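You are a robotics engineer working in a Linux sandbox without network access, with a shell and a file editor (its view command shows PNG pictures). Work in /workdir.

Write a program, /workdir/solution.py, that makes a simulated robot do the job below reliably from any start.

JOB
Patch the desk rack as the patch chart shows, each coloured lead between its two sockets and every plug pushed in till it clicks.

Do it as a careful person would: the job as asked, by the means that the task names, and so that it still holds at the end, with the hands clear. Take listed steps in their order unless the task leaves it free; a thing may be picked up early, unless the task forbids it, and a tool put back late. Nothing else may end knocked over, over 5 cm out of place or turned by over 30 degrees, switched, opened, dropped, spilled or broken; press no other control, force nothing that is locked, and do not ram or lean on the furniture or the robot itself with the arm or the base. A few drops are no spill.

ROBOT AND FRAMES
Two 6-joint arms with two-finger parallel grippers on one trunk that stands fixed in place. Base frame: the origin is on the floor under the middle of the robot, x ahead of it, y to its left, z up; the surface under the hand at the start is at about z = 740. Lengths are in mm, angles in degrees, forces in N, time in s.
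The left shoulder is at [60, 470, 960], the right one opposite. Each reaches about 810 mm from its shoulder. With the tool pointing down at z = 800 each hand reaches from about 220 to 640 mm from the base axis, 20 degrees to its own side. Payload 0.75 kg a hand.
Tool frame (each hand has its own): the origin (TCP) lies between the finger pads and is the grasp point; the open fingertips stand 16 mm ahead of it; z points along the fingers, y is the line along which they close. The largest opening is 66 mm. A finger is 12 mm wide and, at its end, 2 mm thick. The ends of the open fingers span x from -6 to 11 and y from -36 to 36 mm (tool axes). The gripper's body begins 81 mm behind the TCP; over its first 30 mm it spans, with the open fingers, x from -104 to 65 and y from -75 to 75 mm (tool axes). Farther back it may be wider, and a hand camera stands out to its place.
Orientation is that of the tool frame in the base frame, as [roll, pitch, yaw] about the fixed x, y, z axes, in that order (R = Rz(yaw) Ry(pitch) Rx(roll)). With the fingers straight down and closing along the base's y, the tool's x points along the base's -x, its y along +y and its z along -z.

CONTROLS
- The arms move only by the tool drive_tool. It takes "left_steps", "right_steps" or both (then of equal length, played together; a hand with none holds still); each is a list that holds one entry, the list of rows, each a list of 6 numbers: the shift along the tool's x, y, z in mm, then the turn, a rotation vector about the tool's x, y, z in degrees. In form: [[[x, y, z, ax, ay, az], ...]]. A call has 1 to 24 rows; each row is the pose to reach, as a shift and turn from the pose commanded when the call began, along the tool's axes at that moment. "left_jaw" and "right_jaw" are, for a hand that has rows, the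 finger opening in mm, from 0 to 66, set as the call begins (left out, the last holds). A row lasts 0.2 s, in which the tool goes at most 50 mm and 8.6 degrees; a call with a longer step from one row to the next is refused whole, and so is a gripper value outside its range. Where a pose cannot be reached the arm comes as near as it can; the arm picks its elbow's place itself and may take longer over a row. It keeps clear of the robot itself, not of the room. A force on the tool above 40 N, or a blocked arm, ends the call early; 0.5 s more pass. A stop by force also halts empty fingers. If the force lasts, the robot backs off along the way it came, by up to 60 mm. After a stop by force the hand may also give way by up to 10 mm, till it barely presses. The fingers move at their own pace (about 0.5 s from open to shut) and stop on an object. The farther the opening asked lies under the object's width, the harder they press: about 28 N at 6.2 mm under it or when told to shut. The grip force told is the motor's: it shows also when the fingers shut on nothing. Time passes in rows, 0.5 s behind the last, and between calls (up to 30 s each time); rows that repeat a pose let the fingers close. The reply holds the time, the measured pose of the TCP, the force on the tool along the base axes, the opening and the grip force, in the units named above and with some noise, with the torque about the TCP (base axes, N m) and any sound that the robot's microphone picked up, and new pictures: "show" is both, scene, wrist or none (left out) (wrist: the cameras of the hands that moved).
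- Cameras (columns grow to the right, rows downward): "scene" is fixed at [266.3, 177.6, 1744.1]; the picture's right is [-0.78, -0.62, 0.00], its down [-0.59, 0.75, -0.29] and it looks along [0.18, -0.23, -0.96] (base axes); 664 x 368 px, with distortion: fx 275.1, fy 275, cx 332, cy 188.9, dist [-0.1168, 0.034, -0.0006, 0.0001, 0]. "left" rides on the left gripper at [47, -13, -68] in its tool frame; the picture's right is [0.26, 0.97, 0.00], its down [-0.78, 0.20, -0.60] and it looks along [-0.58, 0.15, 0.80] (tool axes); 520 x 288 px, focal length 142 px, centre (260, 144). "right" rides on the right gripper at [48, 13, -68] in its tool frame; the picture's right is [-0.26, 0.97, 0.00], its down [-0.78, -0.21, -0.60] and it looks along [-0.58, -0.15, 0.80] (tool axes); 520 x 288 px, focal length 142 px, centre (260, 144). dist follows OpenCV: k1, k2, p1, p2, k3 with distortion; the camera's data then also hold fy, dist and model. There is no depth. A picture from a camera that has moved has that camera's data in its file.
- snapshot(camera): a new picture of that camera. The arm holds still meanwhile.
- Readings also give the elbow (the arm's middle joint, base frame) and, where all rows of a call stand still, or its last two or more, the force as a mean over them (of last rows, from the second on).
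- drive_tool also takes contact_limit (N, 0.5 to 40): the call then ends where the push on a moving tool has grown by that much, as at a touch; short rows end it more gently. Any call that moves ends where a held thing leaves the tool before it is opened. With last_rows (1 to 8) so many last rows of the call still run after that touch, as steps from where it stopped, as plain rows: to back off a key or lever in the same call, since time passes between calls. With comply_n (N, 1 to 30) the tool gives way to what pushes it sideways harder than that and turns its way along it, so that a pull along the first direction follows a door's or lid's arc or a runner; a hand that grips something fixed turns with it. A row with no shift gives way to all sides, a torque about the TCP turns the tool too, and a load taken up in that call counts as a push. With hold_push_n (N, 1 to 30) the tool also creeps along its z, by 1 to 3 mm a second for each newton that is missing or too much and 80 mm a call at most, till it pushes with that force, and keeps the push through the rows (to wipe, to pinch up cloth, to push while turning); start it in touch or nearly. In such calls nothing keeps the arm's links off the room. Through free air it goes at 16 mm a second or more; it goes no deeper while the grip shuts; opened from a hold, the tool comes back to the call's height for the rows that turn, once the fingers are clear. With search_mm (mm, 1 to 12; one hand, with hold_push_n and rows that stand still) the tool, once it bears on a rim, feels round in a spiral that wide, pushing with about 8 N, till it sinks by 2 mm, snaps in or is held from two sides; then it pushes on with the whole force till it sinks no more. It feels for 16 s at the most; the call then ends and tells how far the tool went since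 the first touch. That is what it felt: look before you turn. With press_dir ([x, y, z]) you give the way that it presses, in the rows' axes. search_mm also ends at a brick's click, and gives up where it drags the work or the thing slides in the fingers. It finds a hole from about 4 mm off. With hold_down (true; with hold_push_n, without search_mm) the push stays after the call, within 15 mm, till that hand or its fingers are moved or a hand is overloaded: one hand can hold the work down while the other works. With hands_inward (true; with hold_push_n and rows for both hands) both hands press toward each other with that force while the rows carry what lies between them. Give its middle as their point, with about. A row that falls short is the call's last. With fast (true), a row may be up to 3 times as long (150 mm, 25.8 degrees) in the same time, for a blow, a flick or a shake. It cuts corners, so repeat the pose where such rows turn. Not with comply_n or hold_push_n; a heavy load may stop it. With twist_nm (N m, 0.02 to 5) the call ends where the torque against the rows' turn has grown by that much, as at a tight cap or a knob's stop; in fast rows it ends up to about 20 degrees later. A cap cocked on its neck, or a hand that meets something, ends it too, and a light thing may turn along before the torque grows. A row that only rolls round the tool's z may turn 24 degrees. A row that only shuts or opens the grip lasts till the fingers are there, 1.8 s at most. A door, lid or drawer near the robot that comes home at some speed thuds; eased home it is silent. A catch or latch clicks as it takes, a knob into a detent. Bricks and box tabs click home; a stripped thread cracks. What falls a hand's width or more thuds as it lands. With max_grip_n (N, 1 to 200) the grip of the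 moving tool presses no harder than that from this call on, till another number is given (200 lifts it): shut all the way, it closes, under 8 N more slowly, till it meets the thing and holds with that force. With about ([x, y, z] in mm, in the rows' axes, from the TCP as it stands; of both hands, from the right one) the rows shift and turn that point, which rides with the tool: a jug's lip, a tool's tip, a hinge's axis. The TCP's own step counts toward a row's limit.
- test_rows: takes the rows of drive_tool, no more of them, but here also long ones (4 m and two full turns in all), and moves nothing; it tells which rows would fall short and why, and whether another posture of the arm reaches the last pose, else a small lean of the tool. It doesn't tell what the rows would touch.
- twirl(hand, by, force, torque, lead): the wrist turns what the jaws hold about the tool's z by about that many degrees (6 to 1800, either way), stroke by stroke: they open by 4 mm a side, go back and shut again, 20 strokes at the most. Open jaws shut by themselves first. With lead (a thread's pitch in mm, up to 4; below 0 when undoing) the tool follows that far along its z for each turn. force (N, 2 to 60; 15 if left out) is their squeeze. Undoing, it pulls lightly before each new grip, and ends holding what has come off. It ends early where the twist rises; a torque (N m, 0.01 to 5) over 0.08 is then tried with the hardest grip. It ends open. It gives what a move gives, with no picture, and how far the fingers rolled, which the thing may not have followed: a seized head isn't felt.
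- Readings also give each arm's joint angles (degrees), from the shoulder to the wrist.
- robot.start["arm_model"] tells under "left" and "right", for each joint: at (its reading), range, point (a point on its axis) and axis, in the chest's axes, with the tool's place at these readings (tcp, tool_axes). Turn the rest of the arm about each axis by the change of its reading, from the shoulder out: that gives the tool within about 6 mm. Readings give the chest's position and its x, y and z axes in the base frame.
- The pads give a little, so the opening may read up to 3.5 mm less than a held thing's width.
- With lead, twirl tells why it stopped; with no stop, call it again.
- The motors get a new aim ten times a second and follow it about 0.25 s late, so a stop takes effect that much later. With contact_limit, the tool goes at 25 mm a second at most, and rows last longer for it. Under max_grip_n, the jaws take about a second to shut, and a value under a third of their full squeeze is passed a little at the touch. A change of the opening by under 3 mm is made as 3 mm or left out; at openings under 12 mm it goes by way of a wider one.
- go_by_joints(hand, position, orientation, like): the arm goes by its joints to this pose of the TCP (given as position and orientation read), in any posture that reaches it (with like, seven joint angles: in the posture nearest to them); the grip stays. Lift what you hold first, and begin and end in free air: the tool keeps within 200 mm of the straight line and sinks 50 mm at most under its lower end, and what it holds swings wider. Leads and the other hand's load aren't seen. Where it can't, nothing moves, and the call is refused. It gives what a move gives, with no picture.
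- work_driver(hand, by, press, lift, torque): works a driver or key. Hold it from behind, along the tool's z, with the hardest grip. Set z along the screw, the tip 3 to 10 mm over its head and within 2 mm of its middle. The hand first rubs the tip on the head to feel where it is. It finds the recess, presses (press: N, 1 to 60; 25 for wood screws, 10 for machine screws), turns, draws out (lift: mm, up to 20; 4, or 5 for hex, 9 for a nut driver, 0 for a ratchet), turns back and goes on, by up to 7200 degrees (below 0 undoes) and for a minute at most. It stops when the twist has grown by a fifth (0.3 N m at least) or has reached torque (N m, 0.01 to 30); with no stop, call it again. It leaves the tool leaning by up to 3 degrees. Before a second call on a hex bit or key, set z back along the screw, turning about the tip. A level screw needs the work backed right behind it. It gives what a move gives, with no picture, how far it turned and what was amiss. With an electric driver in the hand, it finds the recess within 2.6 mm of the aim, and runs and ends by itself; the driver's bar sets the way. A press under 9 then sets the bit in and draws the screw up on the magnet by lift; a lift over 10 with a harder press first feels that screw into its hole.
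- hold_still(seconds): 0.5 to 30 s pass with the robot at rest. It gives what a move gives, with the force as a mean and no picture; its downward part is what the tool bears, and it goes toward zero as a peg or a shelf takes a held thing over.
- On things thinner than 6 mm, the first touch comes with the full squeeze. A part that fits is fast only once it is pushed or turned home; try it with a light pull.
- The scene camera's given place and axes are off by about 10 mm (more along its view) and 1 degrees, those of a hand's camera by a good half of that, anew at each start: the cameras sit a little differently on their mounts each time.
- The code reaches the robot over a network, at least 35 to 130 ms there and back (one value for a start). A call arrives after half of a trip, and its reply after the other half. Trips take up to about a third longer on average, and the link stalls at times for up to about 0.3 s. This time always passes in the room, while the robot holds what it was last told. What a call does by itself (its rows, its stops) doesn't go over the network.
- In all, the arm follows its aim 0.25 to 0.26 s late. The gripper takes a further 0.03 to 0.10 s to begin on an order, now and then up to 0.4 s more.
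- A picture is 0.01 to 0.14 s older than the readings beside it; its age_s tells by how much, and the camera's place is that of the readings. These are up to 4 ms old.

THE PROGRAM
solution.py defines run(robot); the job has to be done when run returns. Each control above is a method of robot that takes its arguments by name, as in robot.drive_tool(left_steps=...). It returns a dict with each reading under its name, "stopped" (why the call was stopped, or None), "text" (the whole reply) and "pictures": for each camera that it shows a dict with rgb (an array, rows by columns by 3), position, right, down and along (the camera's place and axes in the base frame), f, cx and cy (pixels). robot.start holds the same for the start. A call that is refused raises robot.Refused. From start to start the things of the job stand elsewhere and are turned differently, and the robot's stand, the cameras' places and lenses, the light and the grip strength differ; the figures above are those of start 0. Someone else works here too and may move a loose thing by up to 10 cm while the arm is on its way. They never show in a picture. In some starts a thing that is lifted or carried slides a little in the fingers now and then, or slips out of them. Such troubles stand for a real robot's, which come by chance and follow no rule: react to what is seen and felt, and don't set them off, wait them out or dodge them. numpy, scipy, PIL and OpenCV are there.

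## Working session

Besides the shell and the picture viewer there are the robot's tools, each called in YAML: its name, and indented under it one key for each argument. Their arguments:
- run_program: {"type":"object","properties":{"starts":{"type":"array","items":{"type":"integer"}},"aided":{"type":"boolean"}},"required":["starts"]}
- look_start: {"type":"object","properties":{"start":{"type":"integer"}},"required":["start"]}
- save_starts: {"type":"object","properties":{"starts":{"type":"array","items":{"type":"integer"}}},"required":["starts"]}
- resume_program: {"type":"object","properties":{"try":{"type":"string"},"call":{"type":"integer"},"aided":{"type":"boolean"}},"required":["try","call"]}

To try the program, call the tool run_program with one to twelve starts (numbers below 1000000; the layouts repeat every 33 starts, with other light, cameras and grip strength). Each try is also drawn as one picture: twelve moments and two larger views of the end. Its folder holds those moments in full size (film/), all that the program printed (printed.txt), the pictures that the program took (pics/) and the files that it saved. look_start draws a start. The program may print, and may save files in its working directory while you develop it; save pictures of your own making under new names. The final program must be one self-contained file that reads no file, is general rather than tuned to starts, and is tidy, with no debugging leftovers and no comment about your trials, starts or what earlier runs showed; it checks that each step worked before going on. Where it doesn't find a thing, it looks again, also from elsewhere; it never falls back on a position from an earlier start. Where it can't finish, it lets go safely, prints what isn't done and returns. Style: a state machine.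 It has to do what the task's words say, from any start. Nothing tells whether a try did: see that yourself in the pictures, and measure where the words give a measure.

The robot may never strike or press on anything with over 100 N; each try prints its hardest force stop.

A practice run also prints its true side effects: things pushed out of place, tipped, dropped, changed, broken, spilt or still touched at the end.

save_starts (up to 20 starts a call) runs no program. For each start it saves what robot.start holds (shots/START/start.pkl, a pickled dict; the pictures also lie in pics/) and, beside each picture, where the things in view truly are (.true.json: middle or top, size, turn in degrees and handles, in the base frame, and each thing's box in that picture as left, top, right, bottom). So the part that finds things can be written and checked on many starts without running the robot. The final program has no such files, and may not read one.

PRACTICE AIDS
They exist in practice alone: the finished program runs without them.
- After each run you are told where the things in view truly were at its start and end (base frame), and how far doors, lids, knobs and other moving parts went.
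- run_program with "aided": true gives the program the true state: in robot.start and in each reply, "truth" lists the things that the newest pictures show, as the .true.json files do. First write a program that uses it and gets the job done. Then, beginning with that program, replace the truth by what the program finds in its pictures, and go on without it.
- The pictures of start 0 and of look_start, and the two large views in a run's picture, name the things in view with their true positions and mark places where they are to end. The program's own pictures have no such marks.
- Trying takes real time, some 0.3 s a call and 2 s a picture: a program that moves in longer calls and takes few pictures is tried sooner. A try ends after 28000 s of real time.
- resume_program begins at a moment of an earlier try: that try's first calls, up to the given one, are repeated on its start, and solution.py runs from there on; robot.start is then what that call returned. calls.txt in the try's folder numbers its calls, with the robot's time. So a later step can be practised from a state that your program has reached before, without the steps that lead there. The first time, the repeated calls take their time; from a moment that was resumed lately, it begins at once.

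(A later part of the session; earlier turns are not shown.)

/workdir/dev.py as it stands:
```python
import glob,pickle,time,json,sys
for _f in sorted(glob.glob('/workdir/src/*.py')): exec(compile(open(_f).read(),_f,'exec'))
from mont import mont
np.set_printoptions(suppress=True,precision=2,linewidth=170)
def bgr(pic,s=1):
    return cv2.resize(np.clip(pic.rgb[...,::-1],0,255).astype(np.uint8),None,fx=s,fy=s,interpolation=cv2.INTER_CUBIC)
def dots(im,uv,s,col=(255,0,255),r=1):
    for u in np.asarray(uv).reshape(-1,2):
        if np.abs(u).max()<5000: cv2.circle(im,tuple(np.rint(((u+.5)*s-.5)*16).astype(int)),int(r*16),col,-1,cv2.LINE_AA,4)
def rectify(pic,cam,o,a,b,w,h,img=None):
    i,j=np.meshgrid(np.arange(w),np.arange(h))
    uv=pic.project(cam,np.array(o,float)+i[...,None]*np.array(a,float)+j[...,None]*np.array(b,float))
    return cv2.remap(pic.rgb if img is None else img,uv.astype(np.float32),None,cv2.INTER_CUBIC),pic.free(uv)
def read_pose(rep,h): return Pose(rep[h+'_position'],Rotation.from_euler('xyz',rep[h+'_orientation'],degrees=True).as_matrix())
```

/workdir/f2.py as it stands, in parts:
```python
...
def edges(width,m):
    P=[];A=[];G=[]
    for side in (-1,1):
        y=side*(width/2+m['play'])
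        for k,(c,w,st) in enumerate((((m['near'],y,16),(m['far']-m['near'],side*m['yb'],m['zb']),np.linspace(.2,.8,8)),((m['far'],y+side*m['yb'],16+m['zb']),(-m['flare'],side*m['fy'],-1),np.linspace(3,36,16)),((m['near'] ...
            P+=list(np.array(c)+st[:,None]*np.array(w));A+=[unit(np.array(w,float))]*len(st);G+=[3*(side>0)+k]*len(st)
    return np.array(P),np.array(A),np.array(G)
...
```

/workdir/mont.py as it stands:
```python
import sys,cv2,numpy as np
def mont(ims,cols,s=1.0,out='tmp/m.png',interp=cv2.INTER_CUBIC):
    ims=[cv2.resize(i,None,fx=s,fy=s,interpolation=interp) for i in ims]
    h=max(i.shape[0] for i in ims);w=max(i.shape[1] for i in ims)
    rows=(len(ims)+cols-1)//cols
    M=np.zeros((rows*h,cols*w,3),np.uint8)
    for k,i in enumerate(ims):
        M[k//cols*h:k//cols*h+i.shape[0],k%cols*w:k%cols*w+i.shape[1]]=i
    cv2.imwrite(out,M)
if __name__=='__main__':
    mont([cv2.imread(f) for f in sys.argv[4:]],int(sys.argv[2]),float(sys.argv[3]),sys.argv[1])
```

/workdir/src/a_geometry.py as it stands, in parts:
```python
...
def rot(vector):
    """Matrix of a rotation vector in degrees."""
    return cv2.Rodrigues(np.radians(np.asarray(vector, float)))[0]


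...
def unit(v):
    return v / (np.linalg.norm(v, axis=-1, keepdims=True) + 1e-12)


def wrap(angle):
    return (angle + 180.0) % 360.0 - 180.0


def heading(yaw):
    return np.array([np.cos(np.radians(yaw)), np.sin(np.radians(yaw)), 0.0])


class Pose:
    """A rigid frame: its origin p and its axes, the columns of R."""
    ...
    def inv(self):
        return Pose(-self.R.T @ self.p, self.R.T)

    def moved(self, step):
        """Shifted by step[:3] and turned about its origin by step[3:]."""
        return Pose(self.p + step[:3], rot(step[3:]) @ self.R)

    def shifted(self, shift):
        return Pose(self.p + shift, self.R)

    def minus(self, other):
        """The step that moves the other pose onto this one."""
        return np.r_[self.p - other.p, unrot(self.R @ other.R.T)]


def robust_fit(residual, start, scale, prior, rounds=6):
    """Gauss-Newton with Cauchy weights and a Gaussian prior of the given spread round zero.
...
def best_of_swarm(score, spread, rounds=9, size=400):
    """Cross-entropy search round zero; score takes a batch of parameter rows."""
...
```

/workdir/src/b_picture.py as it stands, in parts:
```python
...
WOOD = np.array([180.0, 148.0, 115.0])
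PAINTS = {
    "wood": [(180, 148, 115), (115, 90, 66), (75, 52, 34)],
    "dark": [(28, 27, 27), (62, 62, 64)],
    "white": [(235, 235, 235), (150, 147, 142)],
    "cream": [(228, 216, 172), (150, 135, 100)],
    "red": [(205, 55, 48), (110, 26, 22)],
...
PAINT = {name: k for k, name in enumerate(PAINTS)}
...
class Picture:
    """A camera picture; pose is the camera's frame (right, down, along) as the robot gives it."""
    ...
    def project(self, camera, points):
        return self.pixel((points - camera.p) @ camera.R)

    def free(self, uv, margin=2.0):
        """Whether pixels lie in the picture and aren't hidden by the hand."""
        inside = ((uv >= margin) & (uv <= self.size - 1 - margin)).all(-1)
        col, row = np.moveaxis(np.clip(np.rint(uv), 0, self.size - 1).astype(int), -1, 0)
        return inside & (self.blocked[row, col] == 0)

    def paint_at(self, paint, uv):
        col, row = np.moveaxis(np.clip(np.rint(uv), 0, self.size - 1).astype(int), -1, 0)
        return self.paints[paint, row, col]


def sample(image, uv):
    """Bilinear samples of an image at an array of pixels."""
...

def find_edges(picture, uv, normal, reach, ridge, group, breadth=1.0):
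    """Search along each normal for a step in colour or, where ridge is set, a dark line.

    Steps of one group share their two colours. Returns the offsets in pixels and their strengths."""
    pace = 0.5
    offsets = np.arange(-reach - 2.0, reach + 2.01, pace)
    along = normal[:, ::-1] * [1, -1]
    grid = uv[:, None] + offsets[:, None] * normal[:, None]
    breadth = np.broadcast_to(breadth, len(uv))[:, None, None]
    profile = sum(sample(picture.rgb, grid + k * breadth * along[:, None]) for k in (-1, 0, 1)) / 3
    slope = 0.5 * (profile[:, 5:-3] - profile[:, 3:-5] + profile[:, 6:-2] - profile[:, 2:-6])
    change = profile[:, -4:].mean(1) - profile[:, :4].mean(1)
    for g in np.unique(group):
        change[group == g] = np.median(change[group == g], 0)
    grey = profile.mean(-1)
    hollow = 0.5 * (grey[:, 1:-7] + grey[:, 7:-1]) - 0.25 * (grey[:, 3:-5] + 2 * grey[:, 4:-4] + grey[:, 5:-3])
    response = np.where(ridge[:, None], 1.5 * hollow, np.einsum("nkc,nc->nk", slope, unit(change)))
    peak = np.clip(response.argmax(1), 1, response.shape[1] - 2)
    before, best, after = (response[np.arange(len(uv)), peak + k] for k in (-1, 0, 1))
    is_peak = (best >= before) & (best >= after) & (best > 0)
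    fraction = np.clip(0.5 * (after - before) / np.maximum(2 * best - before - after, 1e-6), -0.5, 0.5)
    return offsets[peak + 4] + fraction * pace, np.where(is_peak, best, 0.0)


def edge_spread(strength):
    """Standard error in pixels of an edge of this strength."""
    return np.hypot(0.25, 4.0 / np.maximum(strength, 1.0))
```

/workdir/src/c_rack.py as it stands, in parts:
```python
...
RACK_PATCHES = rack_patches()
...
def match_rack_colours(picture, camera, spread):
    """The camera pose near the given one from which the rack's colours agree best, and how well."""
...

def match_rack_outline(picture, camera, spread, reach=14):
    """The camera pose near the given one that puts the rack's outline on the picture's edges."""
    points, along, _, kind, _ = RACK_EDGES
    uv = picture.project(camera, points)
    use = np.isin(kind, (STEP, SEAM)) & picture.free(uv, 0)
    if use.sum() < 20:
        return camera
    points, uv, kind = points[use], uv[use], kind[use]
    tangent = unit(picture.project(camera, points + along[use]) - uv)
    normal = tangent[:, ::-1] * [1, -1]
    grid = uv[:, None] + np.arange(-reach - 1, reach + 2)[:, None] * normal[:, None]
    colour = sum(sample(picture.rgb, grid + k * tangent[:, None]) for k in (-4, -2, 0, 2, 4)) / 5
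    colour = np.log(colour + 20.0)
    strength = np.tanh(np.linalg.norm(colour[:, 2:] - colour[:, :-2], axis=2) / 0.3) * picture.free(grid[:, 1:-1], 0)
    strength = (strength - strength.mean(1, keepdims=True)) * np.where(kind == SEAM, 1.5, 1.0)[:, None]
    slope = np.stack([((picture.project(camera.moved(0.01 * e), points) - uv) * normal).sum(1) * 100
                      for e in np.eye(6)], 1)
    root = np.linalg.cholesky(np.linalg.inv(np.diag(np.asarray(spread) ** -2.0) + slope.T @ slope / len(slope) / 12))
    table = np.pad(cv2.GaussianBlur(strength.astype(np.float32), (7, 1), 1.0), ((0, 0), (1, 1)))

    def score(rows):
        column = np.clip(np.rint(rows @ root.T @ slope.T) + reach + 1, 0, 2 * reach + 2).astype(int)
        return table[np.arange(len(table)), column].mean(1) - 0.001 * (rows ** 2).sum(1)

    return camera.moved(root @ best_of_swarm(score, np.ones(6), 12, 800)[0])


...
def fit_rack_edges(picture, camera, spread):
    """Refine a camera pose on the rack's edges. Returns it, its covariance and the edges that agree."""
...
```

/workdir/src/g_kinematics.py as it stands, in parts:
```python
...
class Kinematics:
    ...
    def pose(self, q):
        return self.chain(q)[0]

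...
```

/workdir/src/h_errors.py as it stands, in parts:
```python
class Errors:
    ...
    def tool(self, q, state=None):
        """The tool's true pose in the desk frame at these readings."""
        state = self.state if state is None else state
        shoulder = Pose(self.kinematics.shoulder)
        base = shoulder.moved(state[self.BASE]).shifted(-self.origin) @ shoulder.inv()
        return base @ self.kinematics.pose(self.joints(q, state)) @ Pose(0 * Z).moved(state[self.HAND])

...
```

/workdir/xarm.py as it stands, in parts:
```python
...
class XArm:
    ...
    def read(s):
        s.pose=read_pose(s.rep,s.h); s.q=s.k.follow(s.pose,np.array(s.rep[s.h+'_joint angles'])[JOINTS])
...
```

View /workdir/tmp/m.png

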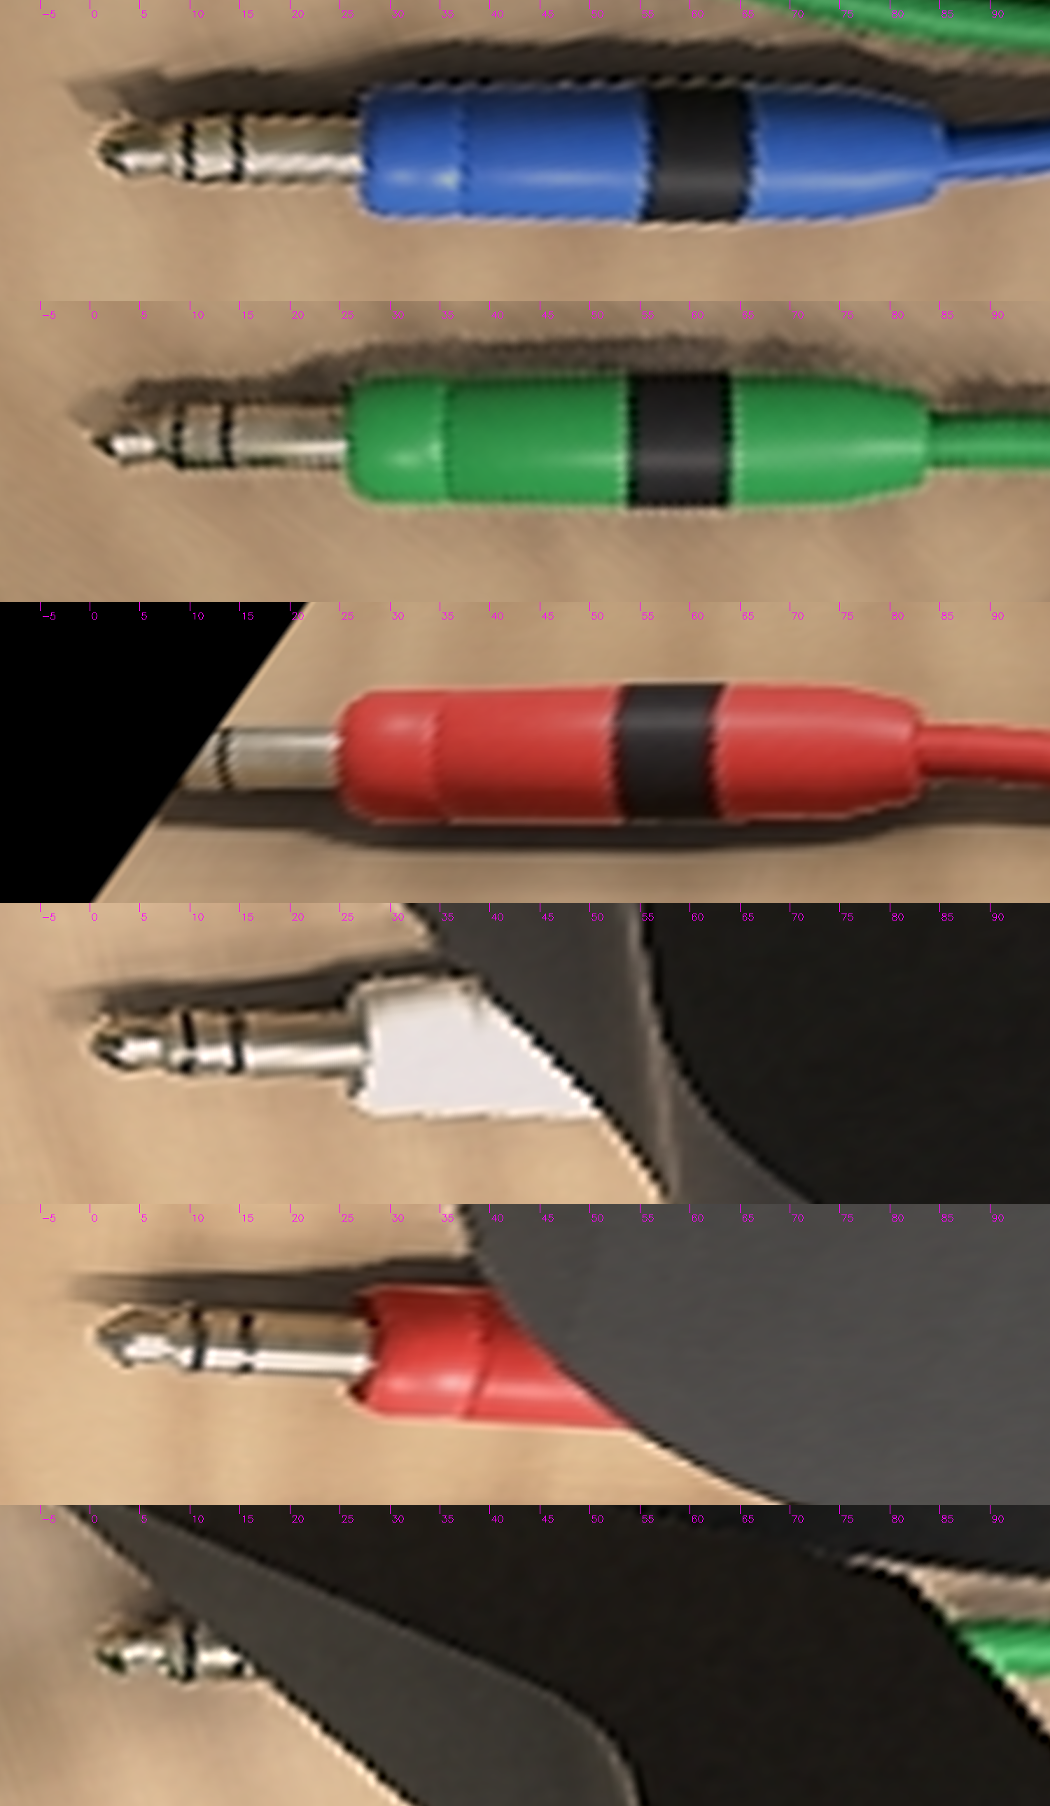

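```bash
cd /workdir; cat > src/e_plug.py <<'E'


# ---------------------------------------------------------------- plugs
# A plug's frame: origin at its tip, x the way it points. Its parts are given by their distance behind the tip.

PLUG = dict(ring1=8.2, ring2=13.0, front=25.0, band0=52.3, band1=62.5, end=82.0, pin=3.17, r0=6.25, r1=6.7, r2=6.6, rf=5.8)
PLUG_HEIGHT = 7.0
FLANK, PIN, RING, SHOULDER, BAND = range(5)


def plug_edges(m=PLUG):
    """Edge points of a plug: distance behind the tip, radius, angle from the side facing the camera, kind, group."""
    rows = []

    def add(behind, radius, angle, kind):
        group = rows[-1][-1] + 1 if rows else 0
        rows.extend([*row, kind, group] for row in zip(*np.broadcast_arrays(behind, radius, angle)))

    for angle in (-90, 90):
        for behind in (np.linspace(28, 38, 7), np.linspace(40, 50, 6), np.linspace(54.5, 60.5, 4), np.linspace(65, 73, 5)):
            add(behind, np.interp(behind, [28, 57, 73], [m["r0"], m["r1"], m["r2"]]), angle, FLANK)
        add(np.linspace(15.5, 22, 5), m["pin"], angle, PIN)
    for name in ("ring1", "ring2"):
        add(m[name], m["pin"], np.linspace(-40, 40, 5), RING)
    add(m["front"], m["rf"], np.linspace(-50, 50, 9), SHOULDER)
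    for name in ("band0", "band1"):
        add(m[name], m["r1"], np.linspace(-55, 55, 11), BAND)
    rows = np.array(rows)
    return rows[:, 0], rows[:, 1], np.radians(rows[:, 2]), rows[:, 3].astype(int), rows[:, 4].astype(int)


PLUG_EDGES = plug_edges()


def plug_points(tip, axis, eye, behind, radius, angle):
    """Points on the surface of plugs (tips and axes may be batches), as seen from an eye."""
    tip, axis = tip[..., None, :], axis[..., None, :]
    toward = eye - tip
    toward = toward - axis * (toward * axis).sum(-1, keepdims=True)
    distance = np.linalg.norm(toward, axis=-1)
    toward = unit(toward)
    limit = np.arccos(np.minimum(radius / distance, 0.9))
    angle = np.clip(angle, -limit, limit)[..., None]
    across = np.cross(axis, toward)
    return tip - behind[:, None] * axis + radius[:, None] * (np.cos(angle) * toward + np.sin(angle) * across)


def plug_pixels(picture, camera, plug, behind, radius, angle):
    return picture.project(camera, plug_points(plug.p, plug.R[:, 0], camera.p, behind, radius, angle))


def measure_plug_edges(picture, camera, plug, reach, edges=None):
    """Edge points of a plug found near where its pose expects them."""
    behind, radius, angle, kind, group = edges or PLUG_EDGES
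    uv = plug_pixels(picture, camera, plug, behind, radius, angle)
    side = np.isin(kind, (FLANK, PIN))
    tangent = plug_pixels(picture, camera, plug, behind + side, radius, angle + 0.05 * ~side) - uv
    normal = unit(tangent)[:, ::-1] * [1, -1]
    scale = np.linalg.norm(plug_pixels(picture, camera, plug, behind + 1, radius, angle) - uv, axis=1)
    use = picture.free(uv, reach + 2) & (scale > np.array([0.3, 0.9, 0.9, 0.3, 0.35])[kind])
    use &= (kind != SHOULDER) | (plug.inv()(camera.p)[0] < -15)
    index = np.flatnonzero(use)
    if len(index) < 8:
        return index[:0], uv[:0], normal[:0], scale[:0]
    uv, normal, kind = uv[index], normal[index], kind[index]
    offset, strength = find_edges(picture, uv, normal, reach, kind == RING, group[index], 0.6)
    good = strength > 5
    spread = edge_spread(strength) * np.array([1.3, 2.5, 1.0, 1.3, 0.8])[kind]
    return index[good], (uv + offset[:, None] * normal)[good], normal[good], spread[good]


def plug_moved(plug, step):
    """The plug moved in its own axes about the middle of its barrel."""
    middle = Pose([-45.0, 0, 0])
    return plug @ middle.moved(step) @ middle.inv()


def fit_plug_edges(picture, camera, prior, spread, start=None):
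    """Refine a plug's pose on its edges. Returns it, the covariance of its step and the edges that agree."""
    step = np.zeros(6) if start is None else start
    cover, agreeing = np.diag(np.square(spread)), 0
    for reach in (3, 2, 1.5):
        index, found, normal, error = measure_plug_edges(picture, camera, plug_moved(prior, step), reach)
        if len(index) < 12:
            return plug_moved(prior, step), cover, 0
        parts = [part[index] for part in PLUG_EDGES[:3]]
        step, cover, residual = robust_fit(
            lambda s: ((plug_pixels(picture, camera, plug_moved(prior, s), *parts) - found) * normal).sum(1) / error,
            step, 1.5, spread)
        agreeing = int((np.abs(residual * error) < 0.7).sum())
    return plug_moved(prior, step), cover, agreeing
E
cat > p1.py <<'E'
from dev import *
import dev
V=pickle.load(open('tmp/V3.pkl','rb'));ER=pickle.load(open('tmp/ER.pkl','rb'))
V0=pickle.load(open('tmp/V.pkl','rb'))
have={(v['run'],v['i'],v['h']) for v in V}
for v in V0:
    if v['run'][:3]=='007' and v['tag'][:3] in('neg','cal') and (v['run'],v['i'],v['h']) not in have: v['cam']=ER[('10',v['h'])].tool(v['q'])@v['mount']; v['weak']=1; V.append(v)
def truth(s):
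    T=json.load(open(glob.glob(f'shots/{s}/pics/*scene*.true.json')[0]))['things']
    return [(t['name'].split()[0],Pose(np.array(t['centre'])+41*heading(t['yaw']+90),rot((t['yaw']+90)*Z))) for t in T if 'plug' in t['name']]
O=[]
for v in V:
    if v['run'][:3]!='007' or v['tag']=='start':continue
    for k,(n,P) in enumerate(truth(10)):
        P=P.shifted(-np.array([555,-10,738.])); 
        if np.linalg.norm(P([-45,0,0])-v['cam'].p)>260: continue
        p,c,ag=fit_plug_edges(v['pic'],v['cam'],P,np.array([3,3,3,1,.5,1.5]))
        if ag>35: O.append(dict(v=v,k=k,n=n,P=P,p=p)); print(v['i'],k,n,ag,p([-45,0,0])-P([-45,0,0]),p.minus(P)[3:],np.sqrt(np.diag(c)),round(np.linalg.norm(P([-45,0,0])-v['cam'].p)))
ims=[]
for o in O[:32]:
    uv=plug_pixels(o['v']['pic'],o['v']['cam'],o['p'],*PLUG_EDGES[:3]); im=bgr(o['v']['pic'],3); dots(im,uv,3); c=(np.clip(uv.mean(0),[30,45],[490,243])*3).astype(int); ims.append(im[c[1]-135:c[1]+135,c[0]-90:c[0]+90])
mont(ims,8,1); pickle.dump(O,open('tmp/O.pkl','wb'))
E
python p1.py
```

```text
12 3 yellow 74 [-2.25  0.93 -4.95] [-0.02 -0.11 -0.08] [0.08 0.13 1.09 1.   0.49 0.31] 231
13 6 white 53 [ 0.63 -2.18 -6.42] [0.11 0.27 0.66] [0.88 0.48 2.07 1.   0.49 0.44] 250
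14 6 white 67 [-4.   -0.01  1.96] [ 0.27  0.58 -0.57] [0.74 0.84 0.97 1.   0.4  0.41] 250
15 2 yellow 44 [-2.02  0.84 -4.13] [-0.01 -0.06  0.98] [0.09 0.31 1.   1.   0.49 0.43] 149
16 1 red 59 [ 0.56 -2.07 -6.37] [0.14 0.48 0.2 ] [0.54 0.31 1.22 1.   0.47 0.35] 214
16 6 white 70 [-0.13 -1.7  -2.39] [0.09 0.2  0.41] [1.05 0.55 1.3  1.   0.42 0.35] 257
18 6 white 58 [-4.    8.42  5.09] [0.23 0.52 0.1 ] [0.56 0.9  0.66 1.   0.35 0.48] 211
19 3 yellow 50 [-1.53  2.27 -0.76] [-0.07 -0.41  1.77] [0.66 0.44 0.77 1.   0.43 0.32] 147
21 4 blue 53 [-2.22  1.14  0.37] [-0.    0.17  1.86] [0.84 1.16 0.8  1.   0.42 0.61] 194
21 7 white 47 [-2.    2.19 -0.65] [ 0.09  0.2  -0.01] [0.11 0.44 0.45 1.   0.43 0.51] 133
84 8 green 75 [-0.56 -0.03 -2.22] [0.03 0.06 0.32] [0.2  0.3  1.22 1.   0.49 0.35] 242
85 6 white 75 [ 0.7   2.72 -4.81] [-0.02 -0.06  0.57] [0.19 0.5  1.24 1.   0.49 0.41] 245
86 6 white 62 [-2.77  3.99 -0.31] [-0.13 -0.31  0.49] [0.14 0.68 0.72 1.   0.47 0.54] 233
88 6 white 74 [2.83 4.26 0.06] [-0.08 -0.18  0.41] [0.28 0.75 1.   1.   0.46 0.47] 249
88 7 white 73 [1.52 1.74 1.13] [-0.03 -0.07  0.14] [0.29 0.48 1.   1.   0.47 0.39] 224
88 8 green 71 [ 2.05 -3.14 -1.09] [0.08 0.17 0.81] [0.78 0.32 1.12 1.   0.41 0.27] 242
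89 1 red 58 [-2.85  1.1  -1.33] [ 0.05  0.14 -2.08] [0.53 0.67 1.13 1.   0.47 0.41] 181
90 8 green 39 [0.26 0.62 3.17] [-0.09 -0.19  1.96] [0.3  0.47 0.78 1.   0.44 0.54] 140
23 0 red 61 [-1.17  0.47 -1.39] [0.04 0.22 0.38] [0.25 1.04 1.02 1.   0.46 0.55] 238
23 2 yellow 49 [-2.44  2.69 -4.34] [-0.07 -0.32 -0.58] [0.35 0.11 1.31 1.   0.49 0.37] 165
24 0 red 68 [-1.23 -0.75 -1.01] [ 0.13  0.71 -0.24] [0.22 0.59 0.48 1.   0.36 0.44] 216
91 7 white 47 [-0.16 -6.83  4.62] [-0.42 -0.75 -3.62] [0.5  0.84 0.45 1.   0.31 0.51] 258
95 4 blue 75 [-2.47 -0.55  0.76] [-0.01 -0.18 -0.88] [0.1  0.35 0.35 1.   0.44 0.51] 234
95 5 blue 57 [-2.95 -0.56  0.58] [-0.01 -0.23  0.04] [0.11 0.27 0.38 1.   0.46 0.44] 201
95 8 green 88 [-2.44 -0.35 -1.26] [-0.21 -0.4   0.17] [0.05 0.14 0.36 1.   0.45 0.26] 175
95 9 green 48 [-1.75 -1.08 -0.79] [-0.07 -0.14 -0.42] [0.05 0.15 0.39 1.   0.47 0.51] 164
96 4 blue 68 [-1.15 -0.55  1.25] [-0.01 -0.12 -0.87] [0.07 0.26 0.21 1.   0.4  0.5 ] 210
96 5 blue 80 [-1.82 -0.51  0.98] [-0.01 -0.15 -0.48] [0.06 0.18 0.21 1.   0.42 0.38] 174
96 8 green 83 [-1.47 -0.06 -1.25] [-0.29 -0.53 -0.27] [0.04 0.13 0.28 1.   0.4  0.24] 147
96 9 green 38 [-1.22 -0.68 -0.42] [-0.02 -0.04 -0.29] [0.16 0.1  0.65 1.   0.47 0.47] 135
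```

View /workdir/tmp/m.png

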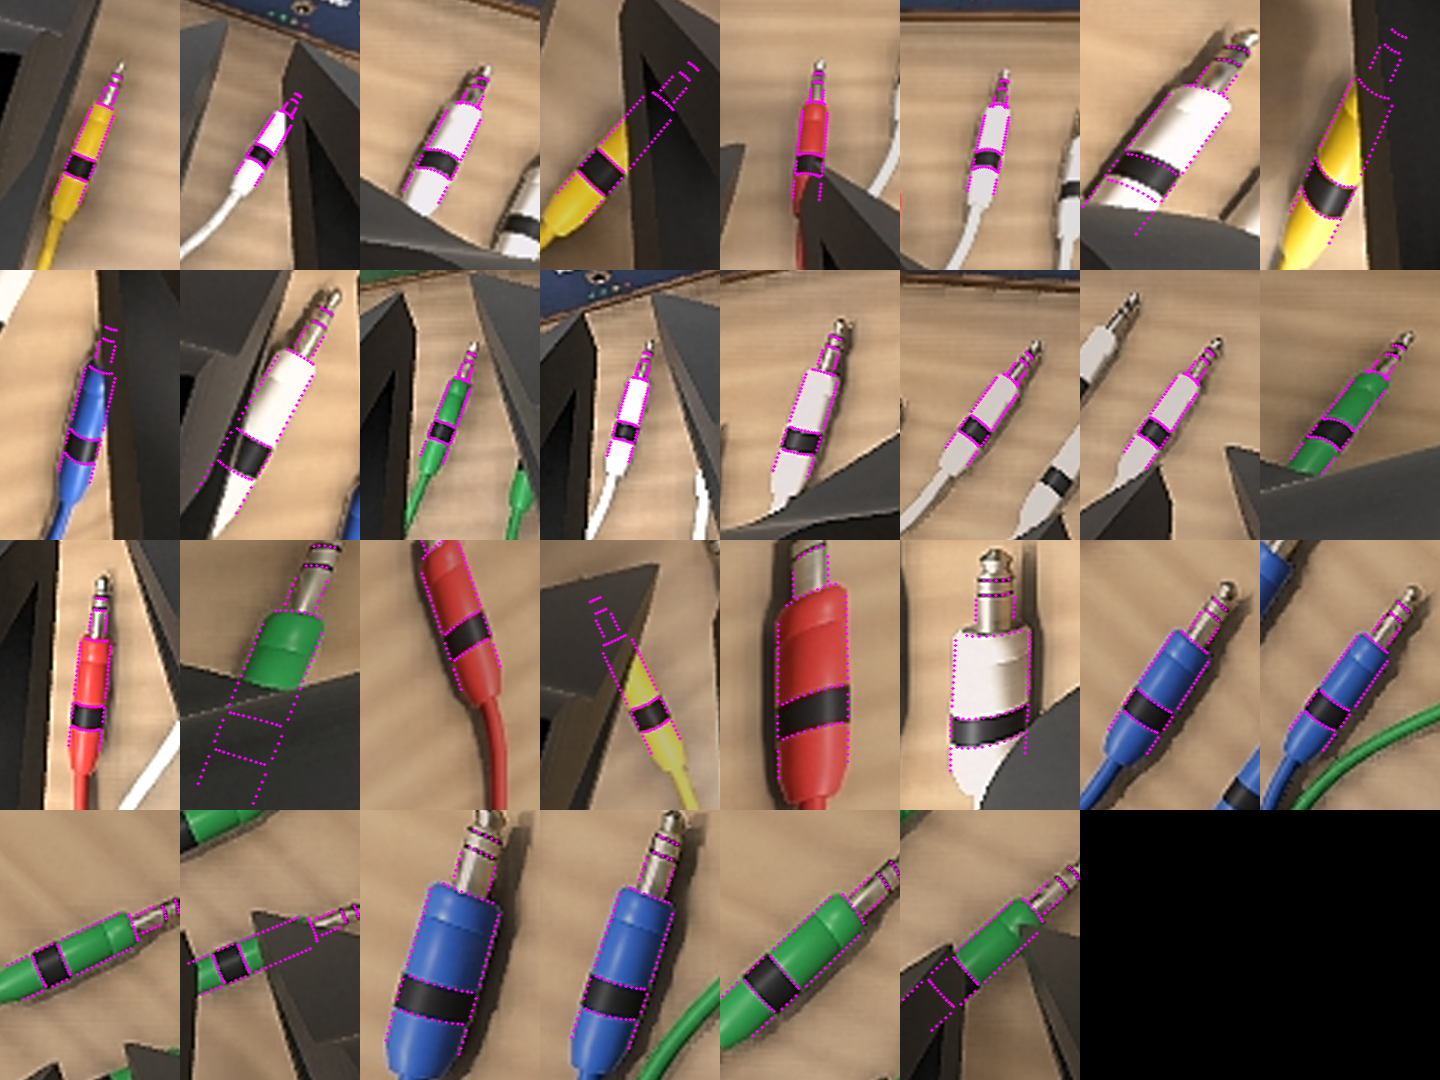

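```bash
cd /workdir; python - <<'E'
s=open('src/b_picture.py').read()
s=s.replace('def find_edges(picture, uv, normal, reach, ridge, group, breadth=1.0):','def find_edges(picture, uv, normal, reach, ridge, group, breadth=1.0, known=None):')
s=s.replace("Steps of one group share their two colours. Returns","Steps of one group share their change of colour, unless it is known. Returns")
s=s.replace("    grey = profile.mean(-1)\n","    if known is not None:\n        change = np.where(known.any(1, keepdims=True), known, change)\n    grey = profile.mean(-1)\n")
s=s.replace('''    def paint_at(self''','''    def block_fingers(self, mount):
        """Mark what the fingers hide: what is dark grey below the line through their tips."""
        a, b = self.project(mount, np.array([[10.0, -30, 17], [10, 30, 17]]))
        rows, cols = np.indices(self.blocked.shape)
        smooth = cv2.blur(self.rgb, (3, 3))
        grey = (smooth.max(-1) < 125) & (np.ptp(smooth, axis=-1) < 22)
        grey &= rows - a[1] > (cols - a[0]) * (b[1] - a[1]) / (b[0] - a[0])
        _, parts = cv2.connectedComponents(cv2.morphologyEx(grey.astype(np.uint8), cv2.MORPH_OPEN, np.ones((5, 5))))
        fingers = np.isin(parts, parts[-40:]) & (parts > 0)
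        self.blocked = cv2.dilate(fingers.astype(np.uint8), np.ones((5, 5)))

    def paint_at(self''')
open('src/b_picture.py','w').write(s)
s=open('src/c_rack.py').read()
s=s.replace('''def match_rack_outline(''','''def search_rack(picture, desk_z):
    """Where in the base frame the rack's colours show best in a picture of the whole desk."""
    points, paints = RACK_PATCHES
    origins = np.array([(x, y, desk_z) for x in np.arange(380, 720, 8.0) for y in np.arange(-280, 280, 8.0)])
    uv = picture.project(picture.pose, origins[:, None] + points[::2])
    return origins[np.argmax((picture.paint_at(paints[::2], uv) * picture.free(uv, 0)).sum(1))]


def match_rack_outline(''')
open('src/c_rack.py','w').write(s)
s=open('src/e_plug.py').read()
s=s.replace("def measure_plug_edges(picture, camera, plug, reach, edges=None):",'''def telling_colour(colour):
    """The direction in colour that tells a plug from the desk, lit or in shadow."""
    if colour == "white":
        return np.array([0.1, 0.5, 0.85])
    paint = np.array(PAINTS[colour][0], float)
    return paint - unit(WOOD) * (paint @ unit(WOOD))


def measure_plug_edges(picture, camera, plug, colour, reach, edges=None):''')
s=s.replace('''    offset, strength = find_edges(picture, uv, normal, reach, kind == RING, group[index], 0.6)
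''','''    inner = plug_pixels(picture, camera, plug, behind + ~side, radius, angle * ~side)[index] - uv
    inward = np.sign((inner * normal).sum(1))
    on_band = (behind[index] > PLUG["band0"]) & (behind[index] < PLUG["band1"])
    known = np.outer(inward * (np.isin(kind, (FLANK, SHOULDER)) & ~on_band), telling_colour(colour))
    offset, strength = find_edges(picture, uv, normal, reach, kind == RING, group[index], 0.6, known)
''')
s=s.replace("def fit_plug_edges(picture, camera, prior, spread, start=None):","def fit_plug_edges(picture, camera, prior, colour, spread, start=None):").replace("plug_moved(prior, step), reach)","plug_moved(prior, step), colour, reach)")
s=s.replace("np.linspace(54.5, 60.5, 4), ","")
s=s.replace('''    on_band = (behind[index] > PLUG["band0"]) & (behind[index] < PLUG["band1"])
''','').replace("(np.isin(kind, (FLANK, SHOULDER)) & ~on_band)","np.isin(kind, (FLANK, SHOULDER))")
s+='''

def plug_patches():
    """Points on and round a plug: distance behind the tip, radius, angle, weight for its own paint, for dark."""
    rows = []
    for behind in (27, 31, 36, 41, 46, 50, 65, 69, 73, 78):
        rows += [(behind, 6.3 - 1.5 * (behind > 75), angle, 1.0, 0) for angle in (-45, 0, 45)]
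        rows += [(behind, radius, angle, -0.45, 0) for radius in (8.5, 11.5) for angle in (-90, 90)]
    rows += [(behind, 6.7, angle, -0.7, 0.8) for behind in (55, 57.5, 60) for angle in (-40, 0, 40)]
    rows += [(behind, 3.0, angle, -0.6, 0) for behind in (17, 21.5) for angle in (-90, 90)]
    rows += [(behind, 6.0, angle, -0.5, 0) for behind in (10, 16, 22, 86) for angle in (-90, 90)]
    rows += [(behind, 2.0, 0, 0.7, 0) for behind in (85, 89, 93)]
    rows = np.array(rows)
    return rows[:, 0], rows[:, 1], np.radians(rows[:, 2]), rows[:, 3], rows[:, 4]


PLUG_PATCHES = plug_patches()


def plug_likeness(picture, camera, colour, tips, axes):
    """How much the picture shows a plug of this colour at each of a batch of poses; 1 is a perfect match."""
    behind, radius, angle, own, dark = PLUG_PATCHES
    uv = picture.project(camera, plug_points(tips, axes, camera.p, behind, radius, angle))
    seen = picture.free(uv, 0)
    value = sample(picture.paints[PAINT[colour]], uv) * own + sample(picture.paints[PAINT["dark"]], uv) * dark
    full = np.maximum(own, 0) + dark
    return (value * seen).sum(-1) / np.maximum((full * seen).sum(-1), 0.6 * full.sum())


def match_plug(picture, camera, prior, colour, spread):
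    """The step from a prior pose at which the picture looks most like a plug, and the likeness there."""
    def score(steps):
        axes = Rotation.from_rotvec(np.radians(steps[:, 3:])).apply(X)
        tips = prior(steps[:, :3] + 45 * (axes - X))
        return plug_likeness(picture, camera, colour, tips, axes @ prior.R.T) - 0.003 * ((steps / spread) ** 2).sum(1)

    return best_of_swarm(score, spread, 7, 150)


def find_plugs(picture, camera, colour, least=0.3):
    """The plugs of one colour that lie on the desk in a picture: likeness and pose, the best first."""
    grid = np.stack(np.meshgrid(np.arange(-380, -8, 2.5), np.arange(-620, 620, 2.5), [PLUG_HEIGHT]), -1)[:, :, 0]
    uv = picture.project(camera, grid)
    paint = sample(picture.paints[PAINT[colour]], uv) * picture.free(uv, 0)
    body = cv2.blur(paint.astype(np.float32), (4, 4)) - cv2.blur(paint.astype(np.float32), (17, 17))
    peaks = np.flatnonzero((body > 0.25) & (body > cv2.dilate(body, np.ones((3, 3))) - 0.12))
    spots = grid.reshape(-1, 3)[peaks[np.argsort(-body.ravel()[peaks])[:250]]]
    if not len(spots):
        return []
    yaws = np.arange(0, 360, 10.0)
    spot, yaw, behind = (a.ravel() for a in np.meshgrid(np.arange(len(spots)), np.arange(len(yaws)), [34, 42, 70]))
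    axes = np.array([heading(a) for a in yaws])[yaw]
    tips = spots[spot] + behind[:, None] * axes
    values = np.concatenate([plug_likeness(picture, camera, colour, tips[k:k + 4000], axes[k:k + 4000])
                             for k in range(0, len(tips), 4000)])
    found, bands = [], tips - 52 * axes
    while len(found) < 4 and values.max() > 0.7 * least:
        best = values.argmax()
        prior = Pose(tips[best], rot(yaws[yaw[best]] * Z))
        step, value = match_plug(picture, camera, prior, colour, np.array([3, 2, 0.5, 0.1, 0.5, 5]))
        found.append((value, plug_moved(prior, step)))
        local = found[-1][1].inv()(bands) + 52 * X
        values[(np.abs(local[:, 0]) < 32) & (np.abs(local[:, 1]) < 10)] = 0
    return sorted((entry for entry in found if entry[0] > least), key=lambda entry: -entry[0])
'''
open('src/e_plug.py','w').write(s)
E
cat >> dev.py <<'E'
COLS=('yellow','red','white','blue','green')
def truth(s):
    T=json.load(open(glob.glob(f'shots/{s}/pics/*scene*.true.json')[0]))['things']
    return [(t['name'].split()[0],Pose(np.array(t['centre'])+41*heading(t['yaw']+90),rot((t['yaw']+90)*Z))) for t in T if t['name'].endswith('plug')]
def yaw_of(p): return np.degrees(np.arctan2(p.R[1,0],p.R[0,0]))
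E
cat > p2.py <<'E'
from dev import *
ims=[];out={}
for s in range(33):
    d=pickle.load(open(f'shots/{s}/start.pkl','rb')); pic=Picture(d['pictures']['scene']); t=time.time()
    org=search_rack(pic,738); cam0=pic.pose.shifted(-org); sp=np.array([12,12,12,1,1,1.])
    cam,v=match_rack_colours(pic,cam0,sp); cam=match_rack_outline(pic,cam,sp,5); cam,cov,n=fit_rack_edges(pic,cam,sp); t1=time.time()-t
    F=[(c,)+f for c in COLS for f in find_plugs(pic,cam,c)]; T=truth(s); org=(pic.pose@cam.inv())([-100,0,0])+[100,0,0]
    D=[]
    for c,val,p in F:
        e=[P([-41,0,0])-p([-41,0,0]) for n_,P in T if n_==c]
        if e: D.append(min(e,key=lambda x:np.linalg.norm(x-org)))
    o=np.median(D,0); txt=''
    for c,val,p in F:
        e=[(np.linalg.norm(P([-41,0,0])-p([-41,0,0])-o),wrap(yaw_of(p)-yaw_of(P))) for n_,P in T if n_==c]; e=min(e) if e else (99,0)
        txt+=f' {c[0]}{val*10:.0f}'+('' if e[0]<8 and abs(e[1])<12 else f'({e[0]:.0f},{e[1]:.0f})')
    print(s,o.round(),(org-o).round(),round(v,2),n,round(t1,1),round(time.time()-t,1),txt); out[s]=(o,cam)
pickle.dump(out,open('tmp/org.pkl','wb'))
E
python p2.py
```

```text
0 [559. -63. 740.] [ 2. 19.  5.] 0.53 220 0.6 1.9  y5(23,-180) y5 y3(37,3) y3(37,2) r4 w5(65,158) w5(86,160) w5(241,103) w4(62,91) b6 b6 b4(37,4) b3(58,-176) g3(10,9)
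1 [558.  40. 740.] [-14.  10. -12.] 0.59 308 0.5 2.0  y6(26,-179) y6 y4(8,-54) y4(30,-125) r5 r5 w6 w6 w5(99,-125) w5(110,82) g7 g6 g4(58,-179) g4(55,-180)
2 [556. -61. 740.] [ 10.  -1. -21.] 0.58 234 0.6 1.9  y5 y5(27,-180) y3(33,-5) y3(32,1) r3 w5(100,-32) w5 w5 w4(132,-20) b5 b5 b3(60,180) b3(61,170) g4 g4(24,178) g3(34,5)
3 [ 560. -109.  740.] [-43.   1.  -8.] 0.59 232 0.5 1.8  y5 y5 y3(39,2) y3(37,2) r4 w5(167,3) w4(111,151) w4 w4(192,-170) b6 b5(26,179) b3(37,-1) b3(59,179) g4 g4(22,-178) g3(38,-4) g3(54,176)
4 [568. -12. 740.] [-23.  -3.  -0.] 0.51 245 0.5 1.8  r4(14,-178) r3(20,-179) r3(15,-84) r3(40,63) w5(15,-0) w5(106,-44) w4(10,-177) w4(105,-40) b7(13,-1) b6(19,180) b4(45,0) b3(24,3) g6(10,0) g5(18,178) g4(168,143) g4(52,14)
5 [555. -11. 740.] [-29.  -8. -16.] 0.56 243 0.6 1.8  y4(5,-59) y4(4,-31) y4 y4(1,-176) r4 w6 w6 w5(172,-33) w4(164,39) b7 b3(63,177) b3(34,-1) g6 g6 g3(36,-2) g3(34,6)
6 [556. -11. 740.] [ 5.  1. -8.] 0.61 239 0.5 1.9  y6 y6 y3(173,34) y3(35,-7) r3(7,43) r3 w6 w6 w5(189,46) w5(189,-11) b7 b6 b4(61,-174) b4(62,176) g6 g6 g4(7,57) g3(26,135)
7 [561.  39. 740.] [ -7.  -4. -16.] 0.6 242 0.6 2.2  y6 y4(178,77) y4(173,-69) y4(148,-41) r5(23,-180) r4 r4(172,-73) r3(38,-1) w6 w5(63,-124) w5(77,-122) w4(26,-36) b4 b3(5,25) g6 g6 g4(54,179) g3(42,-2)
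8 [557.  38. 740.] [-26. -14.  -9.] 0.57 287 0.6 2.2  y6(27,180) y6(27,180) y3(175,-103) y3(36,4) r5 r5 w6 w5(146,-7) w5(192,164) w4(97,115) b7 b7 b3(31,-9) b3(36,-1) g6 g3(62,173) g3(36,-10)
9 [507.  41. 740.] [-17.   5.   1.] 0.56 217 0.6 2.0  y5(24,160) y4(34,27) y4(24,123) y4(31,-90) r5 r4 w7 w6 w5(109,51) w5(105,57) b6 b3(38,-6) b3(60,-173) g6(1,-178) g6(3,179) g5(40,41) g3(37,178)
10 [609. -17. 740.] [-34.  22.   3.] 0.62 184 0.5 2.6  y5(120,-41) y5(139,70) y5(144,-80) y4(36,-3) r5(39,0) r5(13,175) w8(41,0) w6(43,-3) w5(85,-117) w5(78,152) b8(42,2) b8(42,0) b4(125,63) b4(137,-85) g8(41,0) g7(42,0) g4(26,180) g4(24,-176)
11 [556. -11. 740.] [-21.   8.  -4.] 0.56 221 0.6 1.6  y4 y4 w5 w5(205,101) w4(148,8) w4(159,-141) b6 b6 b4(64,-178) b3(35,2) g5 g3 g3(34,-6)
12 [517. -44. 740.] [-11.  -0.  12.] 0.54 206 0.5 1.9  y6(25,2) y6(34,-179) y3(59,-1) y3(55,-0) r5(27,-179) w5(81,31) w5(154,2) w5(113,-97) w4(45,130) b6(36,-1) b6(20,0) b3(41,-4) b3(56,176) g6(25,1) g5(55,-13) g4(35,-179) g4(61,-44)
13 [555.  -9. 740.] [19. 14.  4.] 0.61 242 0.6 2.0  y5(8,18) y4(27,-180) y4(7,157) y4(8,44) r4 w5 w5 w5(221,-45) w5(225,-147) b7 b4(60,176) b4(24,-173) b4(5,-29) g6 g6 g3(36,-1) g3(36,1)
14 [581. -11. 740.] [-22.  -9.   7.] 0.56 230 0.5 1.8  y5(10,179) y5(9,-180) y3(57,-0) y3(58,-1) w5(30,131) w5(47,136) w5(28,-95) w5(113,11) b6(24,-0) b6(4,179) b3(59,-1) b3(61,8) g5(25,-1) g3(37,178) g3(60,8)
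15 [ 505. -112.  740.] [  4. -15.  15.] 0.49 177 0.5 1.8  y4 y4(7,32) y3 r4 r3(6,-143) r3(5,148) w5 w5 w5(70,138) w5(599,-97) b6 b6 b3(63,-179) b3(63,-171) g6 g5 g3(35,-1) g3(35,1)
16 [555. -10. 740.] [-3. 16. -1.] 0.6 246 0.6 1.9  y5(25,-179) y3(26,-179) y3(34,-1) y3(32,4) w5 w5 w5(77,11) w4(89,131) b6 b3(33,-1) b3(63,178) g6 g6 g3(35,4) g3(61,-177)
17 [533. -62. 740.] [-23.   9.  14.] 0.63 236 0.6 2.4  y6(4,-177) y5(2,179) y5(157,-85) y4(34,-124) w7(29,-1) w5(83,-133) w5(88,-54) w5(62,-23) b7(25,0) b7(26,-1) b5(40,-175) b4(58,1) g7(26,-0) g7(26,-1) g5(37,171) g4(34,180)
18 [598. -11. 740.] [-27. -14. -11.] 0.62 230 0.6 2.0  y5(23,179) y5(40,1) y3(74,-0) y3(34,-179) r4(155,43) r4(149,115) r4(40,4) r3(39,21) w5(204,-147) w5(164,33) w5(224,-14) w5(255,87) b6(42,-1) b6(43,-1) b3(20,176) b3(19,177) g6(44,-3) g5(42,-2) g4(18,33) g3(27,177)
19 [557.  39. 740.] [9. 5. 4.] 0.61 246 0.5 2.3  y5 y4(186,-107) y4(3,-177) y3(172,-157) r4 r4 w6 w5(206,71) w5(171,-61) w5(204,-155) b7(1,-177) b7(1,-179) b5(37,44) b4(33,-97) g6 g6 g3(38,2) g3(60,173)
20 [580. -12. 740.] [-26. -17. -10.] 0.61 238 0.6 2.4  y6(13,-178) y5(14,-179) y4(56,-6) y3(55,-5) r5(25,-179) r5(17,7) r4(128,-146) r4(146,75) w6(25,1) w5(123,5) w5(117,-179) w4(176,-15) b6(25,0) b6(16,180) b4(26,-18) b4(44,172) g6(22,-1) g5(24,-0) g3(58,2) g3(61,-5)
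21 [505.  90. 740.] [-17.   5.  -4.] 0.33 187 0.5 2.2  y6 y6 y3(35,-1) y3(35,-2) r5 r4 w6 w6 w5(161,-101) w4(190,-141) b7 b6(31,178) b4(9,-48) b4(4,56) g7 g6(29,177) g4(5,165) g4(42,13)
22 [578. -11. 740.] [-25.  13.  -6.] 0.56 233 0.5 2.3  y5(18,2) y5(15,-180) y4(165,84) y4(122,-23) r3(6,-176) w5(23,0) w5(22,1) w4(125,173) w4(83,-8) b5(22,0) b5(22,-0) b3(41,-177) b3(41,-177) g5(15,-180) g5(14,178) g5(50,-21) g5(26,97)
23 [555. -60. 740.] [ 8. -1.  6.] 0.59 237 0.5 1.6  y3(5,23) r3 w6 w6 w5(127,-38) w5(95,-56) b3 b3(6,36) g6 g6 g4(32,-17) g3(35,-1)
24 [584.  27. 740.] [-27. -30.  16.] 0.6 243 0.5 2.3  y5(21,-177) y4(151,-145) y4(123,-17) y4(157,-85) r4(33,3) r4(35,-1) w6(32,-0) w5(220,-77) w5(205,-57) w5(420,-65) b7(31,1) b6(30,0) b3(65,-2) b3(63,1) g7(31,0) g7(30,1) g4(28,-8) g4(51,-178)
25 [567.  36. 740.] [-17.   4.  28.] 0.59 112 0.6 2.4  y5(10,-1) y5(16,180) y4(16,-72) y3(15,-98) r5(10,1) r5(10,-4) w6(8,-0) w5(77,-132) w5(72,-131) w5(158,36) b7 b5 b5(28,6) b3(35,-4) g7 g7 g5(62,177) g4(32,7)
26 [554. -11. 740.] [ 6. -0. -0.] 0.56 228 0.6 1.9  y5 y5 y3(33,-2) y3(31,-1) w5 w5 w5(181,137) w4(196,172) b6 b6 b3(63,-179) b3(32,-0) g5 g3(34,-2)
27 [556. -17. 740.] [ 14. -10.   5.] 0.6 239 0.5 2.0  y6 y6(31,180) y3(33,3) r3(9,-146) r3(7,-118) r3(4,-84) r3 w6 w6 w5(150,121) w5(74,12) b6 b6 b3(61,171) b3(36,-0) g5(24,166) g5(22,179) g4(24,143) g4(8,7)
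28 [585. -10. 740.] [-11.  11.   9.] 0.56 243 0.5 1.9  r4(28,3) w6(30,0) w5(58,-122) w5(178,51) w4(62,-122) b3(123,167) b3(161,160) g6(29,0) g5(29,0) g3(119,170) g3(63,2)
29 [557. -12. 740.] [-2. -4.  6.] 0.65 236 0.6 2.4  y7 y6(30,179) y3(56,-174) y3(36,3) r6 r5 w5(252,101) w5(185,41) w4(193,91) w4(29,175) b7 b7 b4(58,178) b4(33,6) g6 g6 g3(38,-2) g3(36,-11)
30 [506.  -9. 740.] [-23. -10.  -2.] 0.51 260 0.6 2.1  y5(24,-180) y5(25,-176) y4(11,-105) y3(35,3) r4(26,178) r4 w6 w6 w5(171,-64) w5(171,173) b7 b5(27,180) b4(33,-2) b4(60,178) g7 g4(34,-7) g3(37,1) g3(181,71)
31 [557. -12. 740.] [-22. -20.  -4.] 0.6 244 0.6 1.9  y4(25,-179) y3(34,-2) r4(3,-30) r3(6,-71) r3 r3(9,-95) w5(221,-94) w5 w5 w5(213,17) b6 b6 b4(11,155) b3(36,2) g6 g5(25,-158) g4(24,179) g4(25,-140)
32 [566.  38. 740.] [ -1.  -1. -11.] 0.63 121 0.5 2.4  y6(11,-2) y5(14,179) y4(177,-97) y4(162,65) r5(13,-1) r4(9,-2) w6 w6 w5(198,-2) w5(188,23) b7 b7 b4(56,180) b4(33,-6) g6 g6 g3(35,-3) g3(61,178)
```

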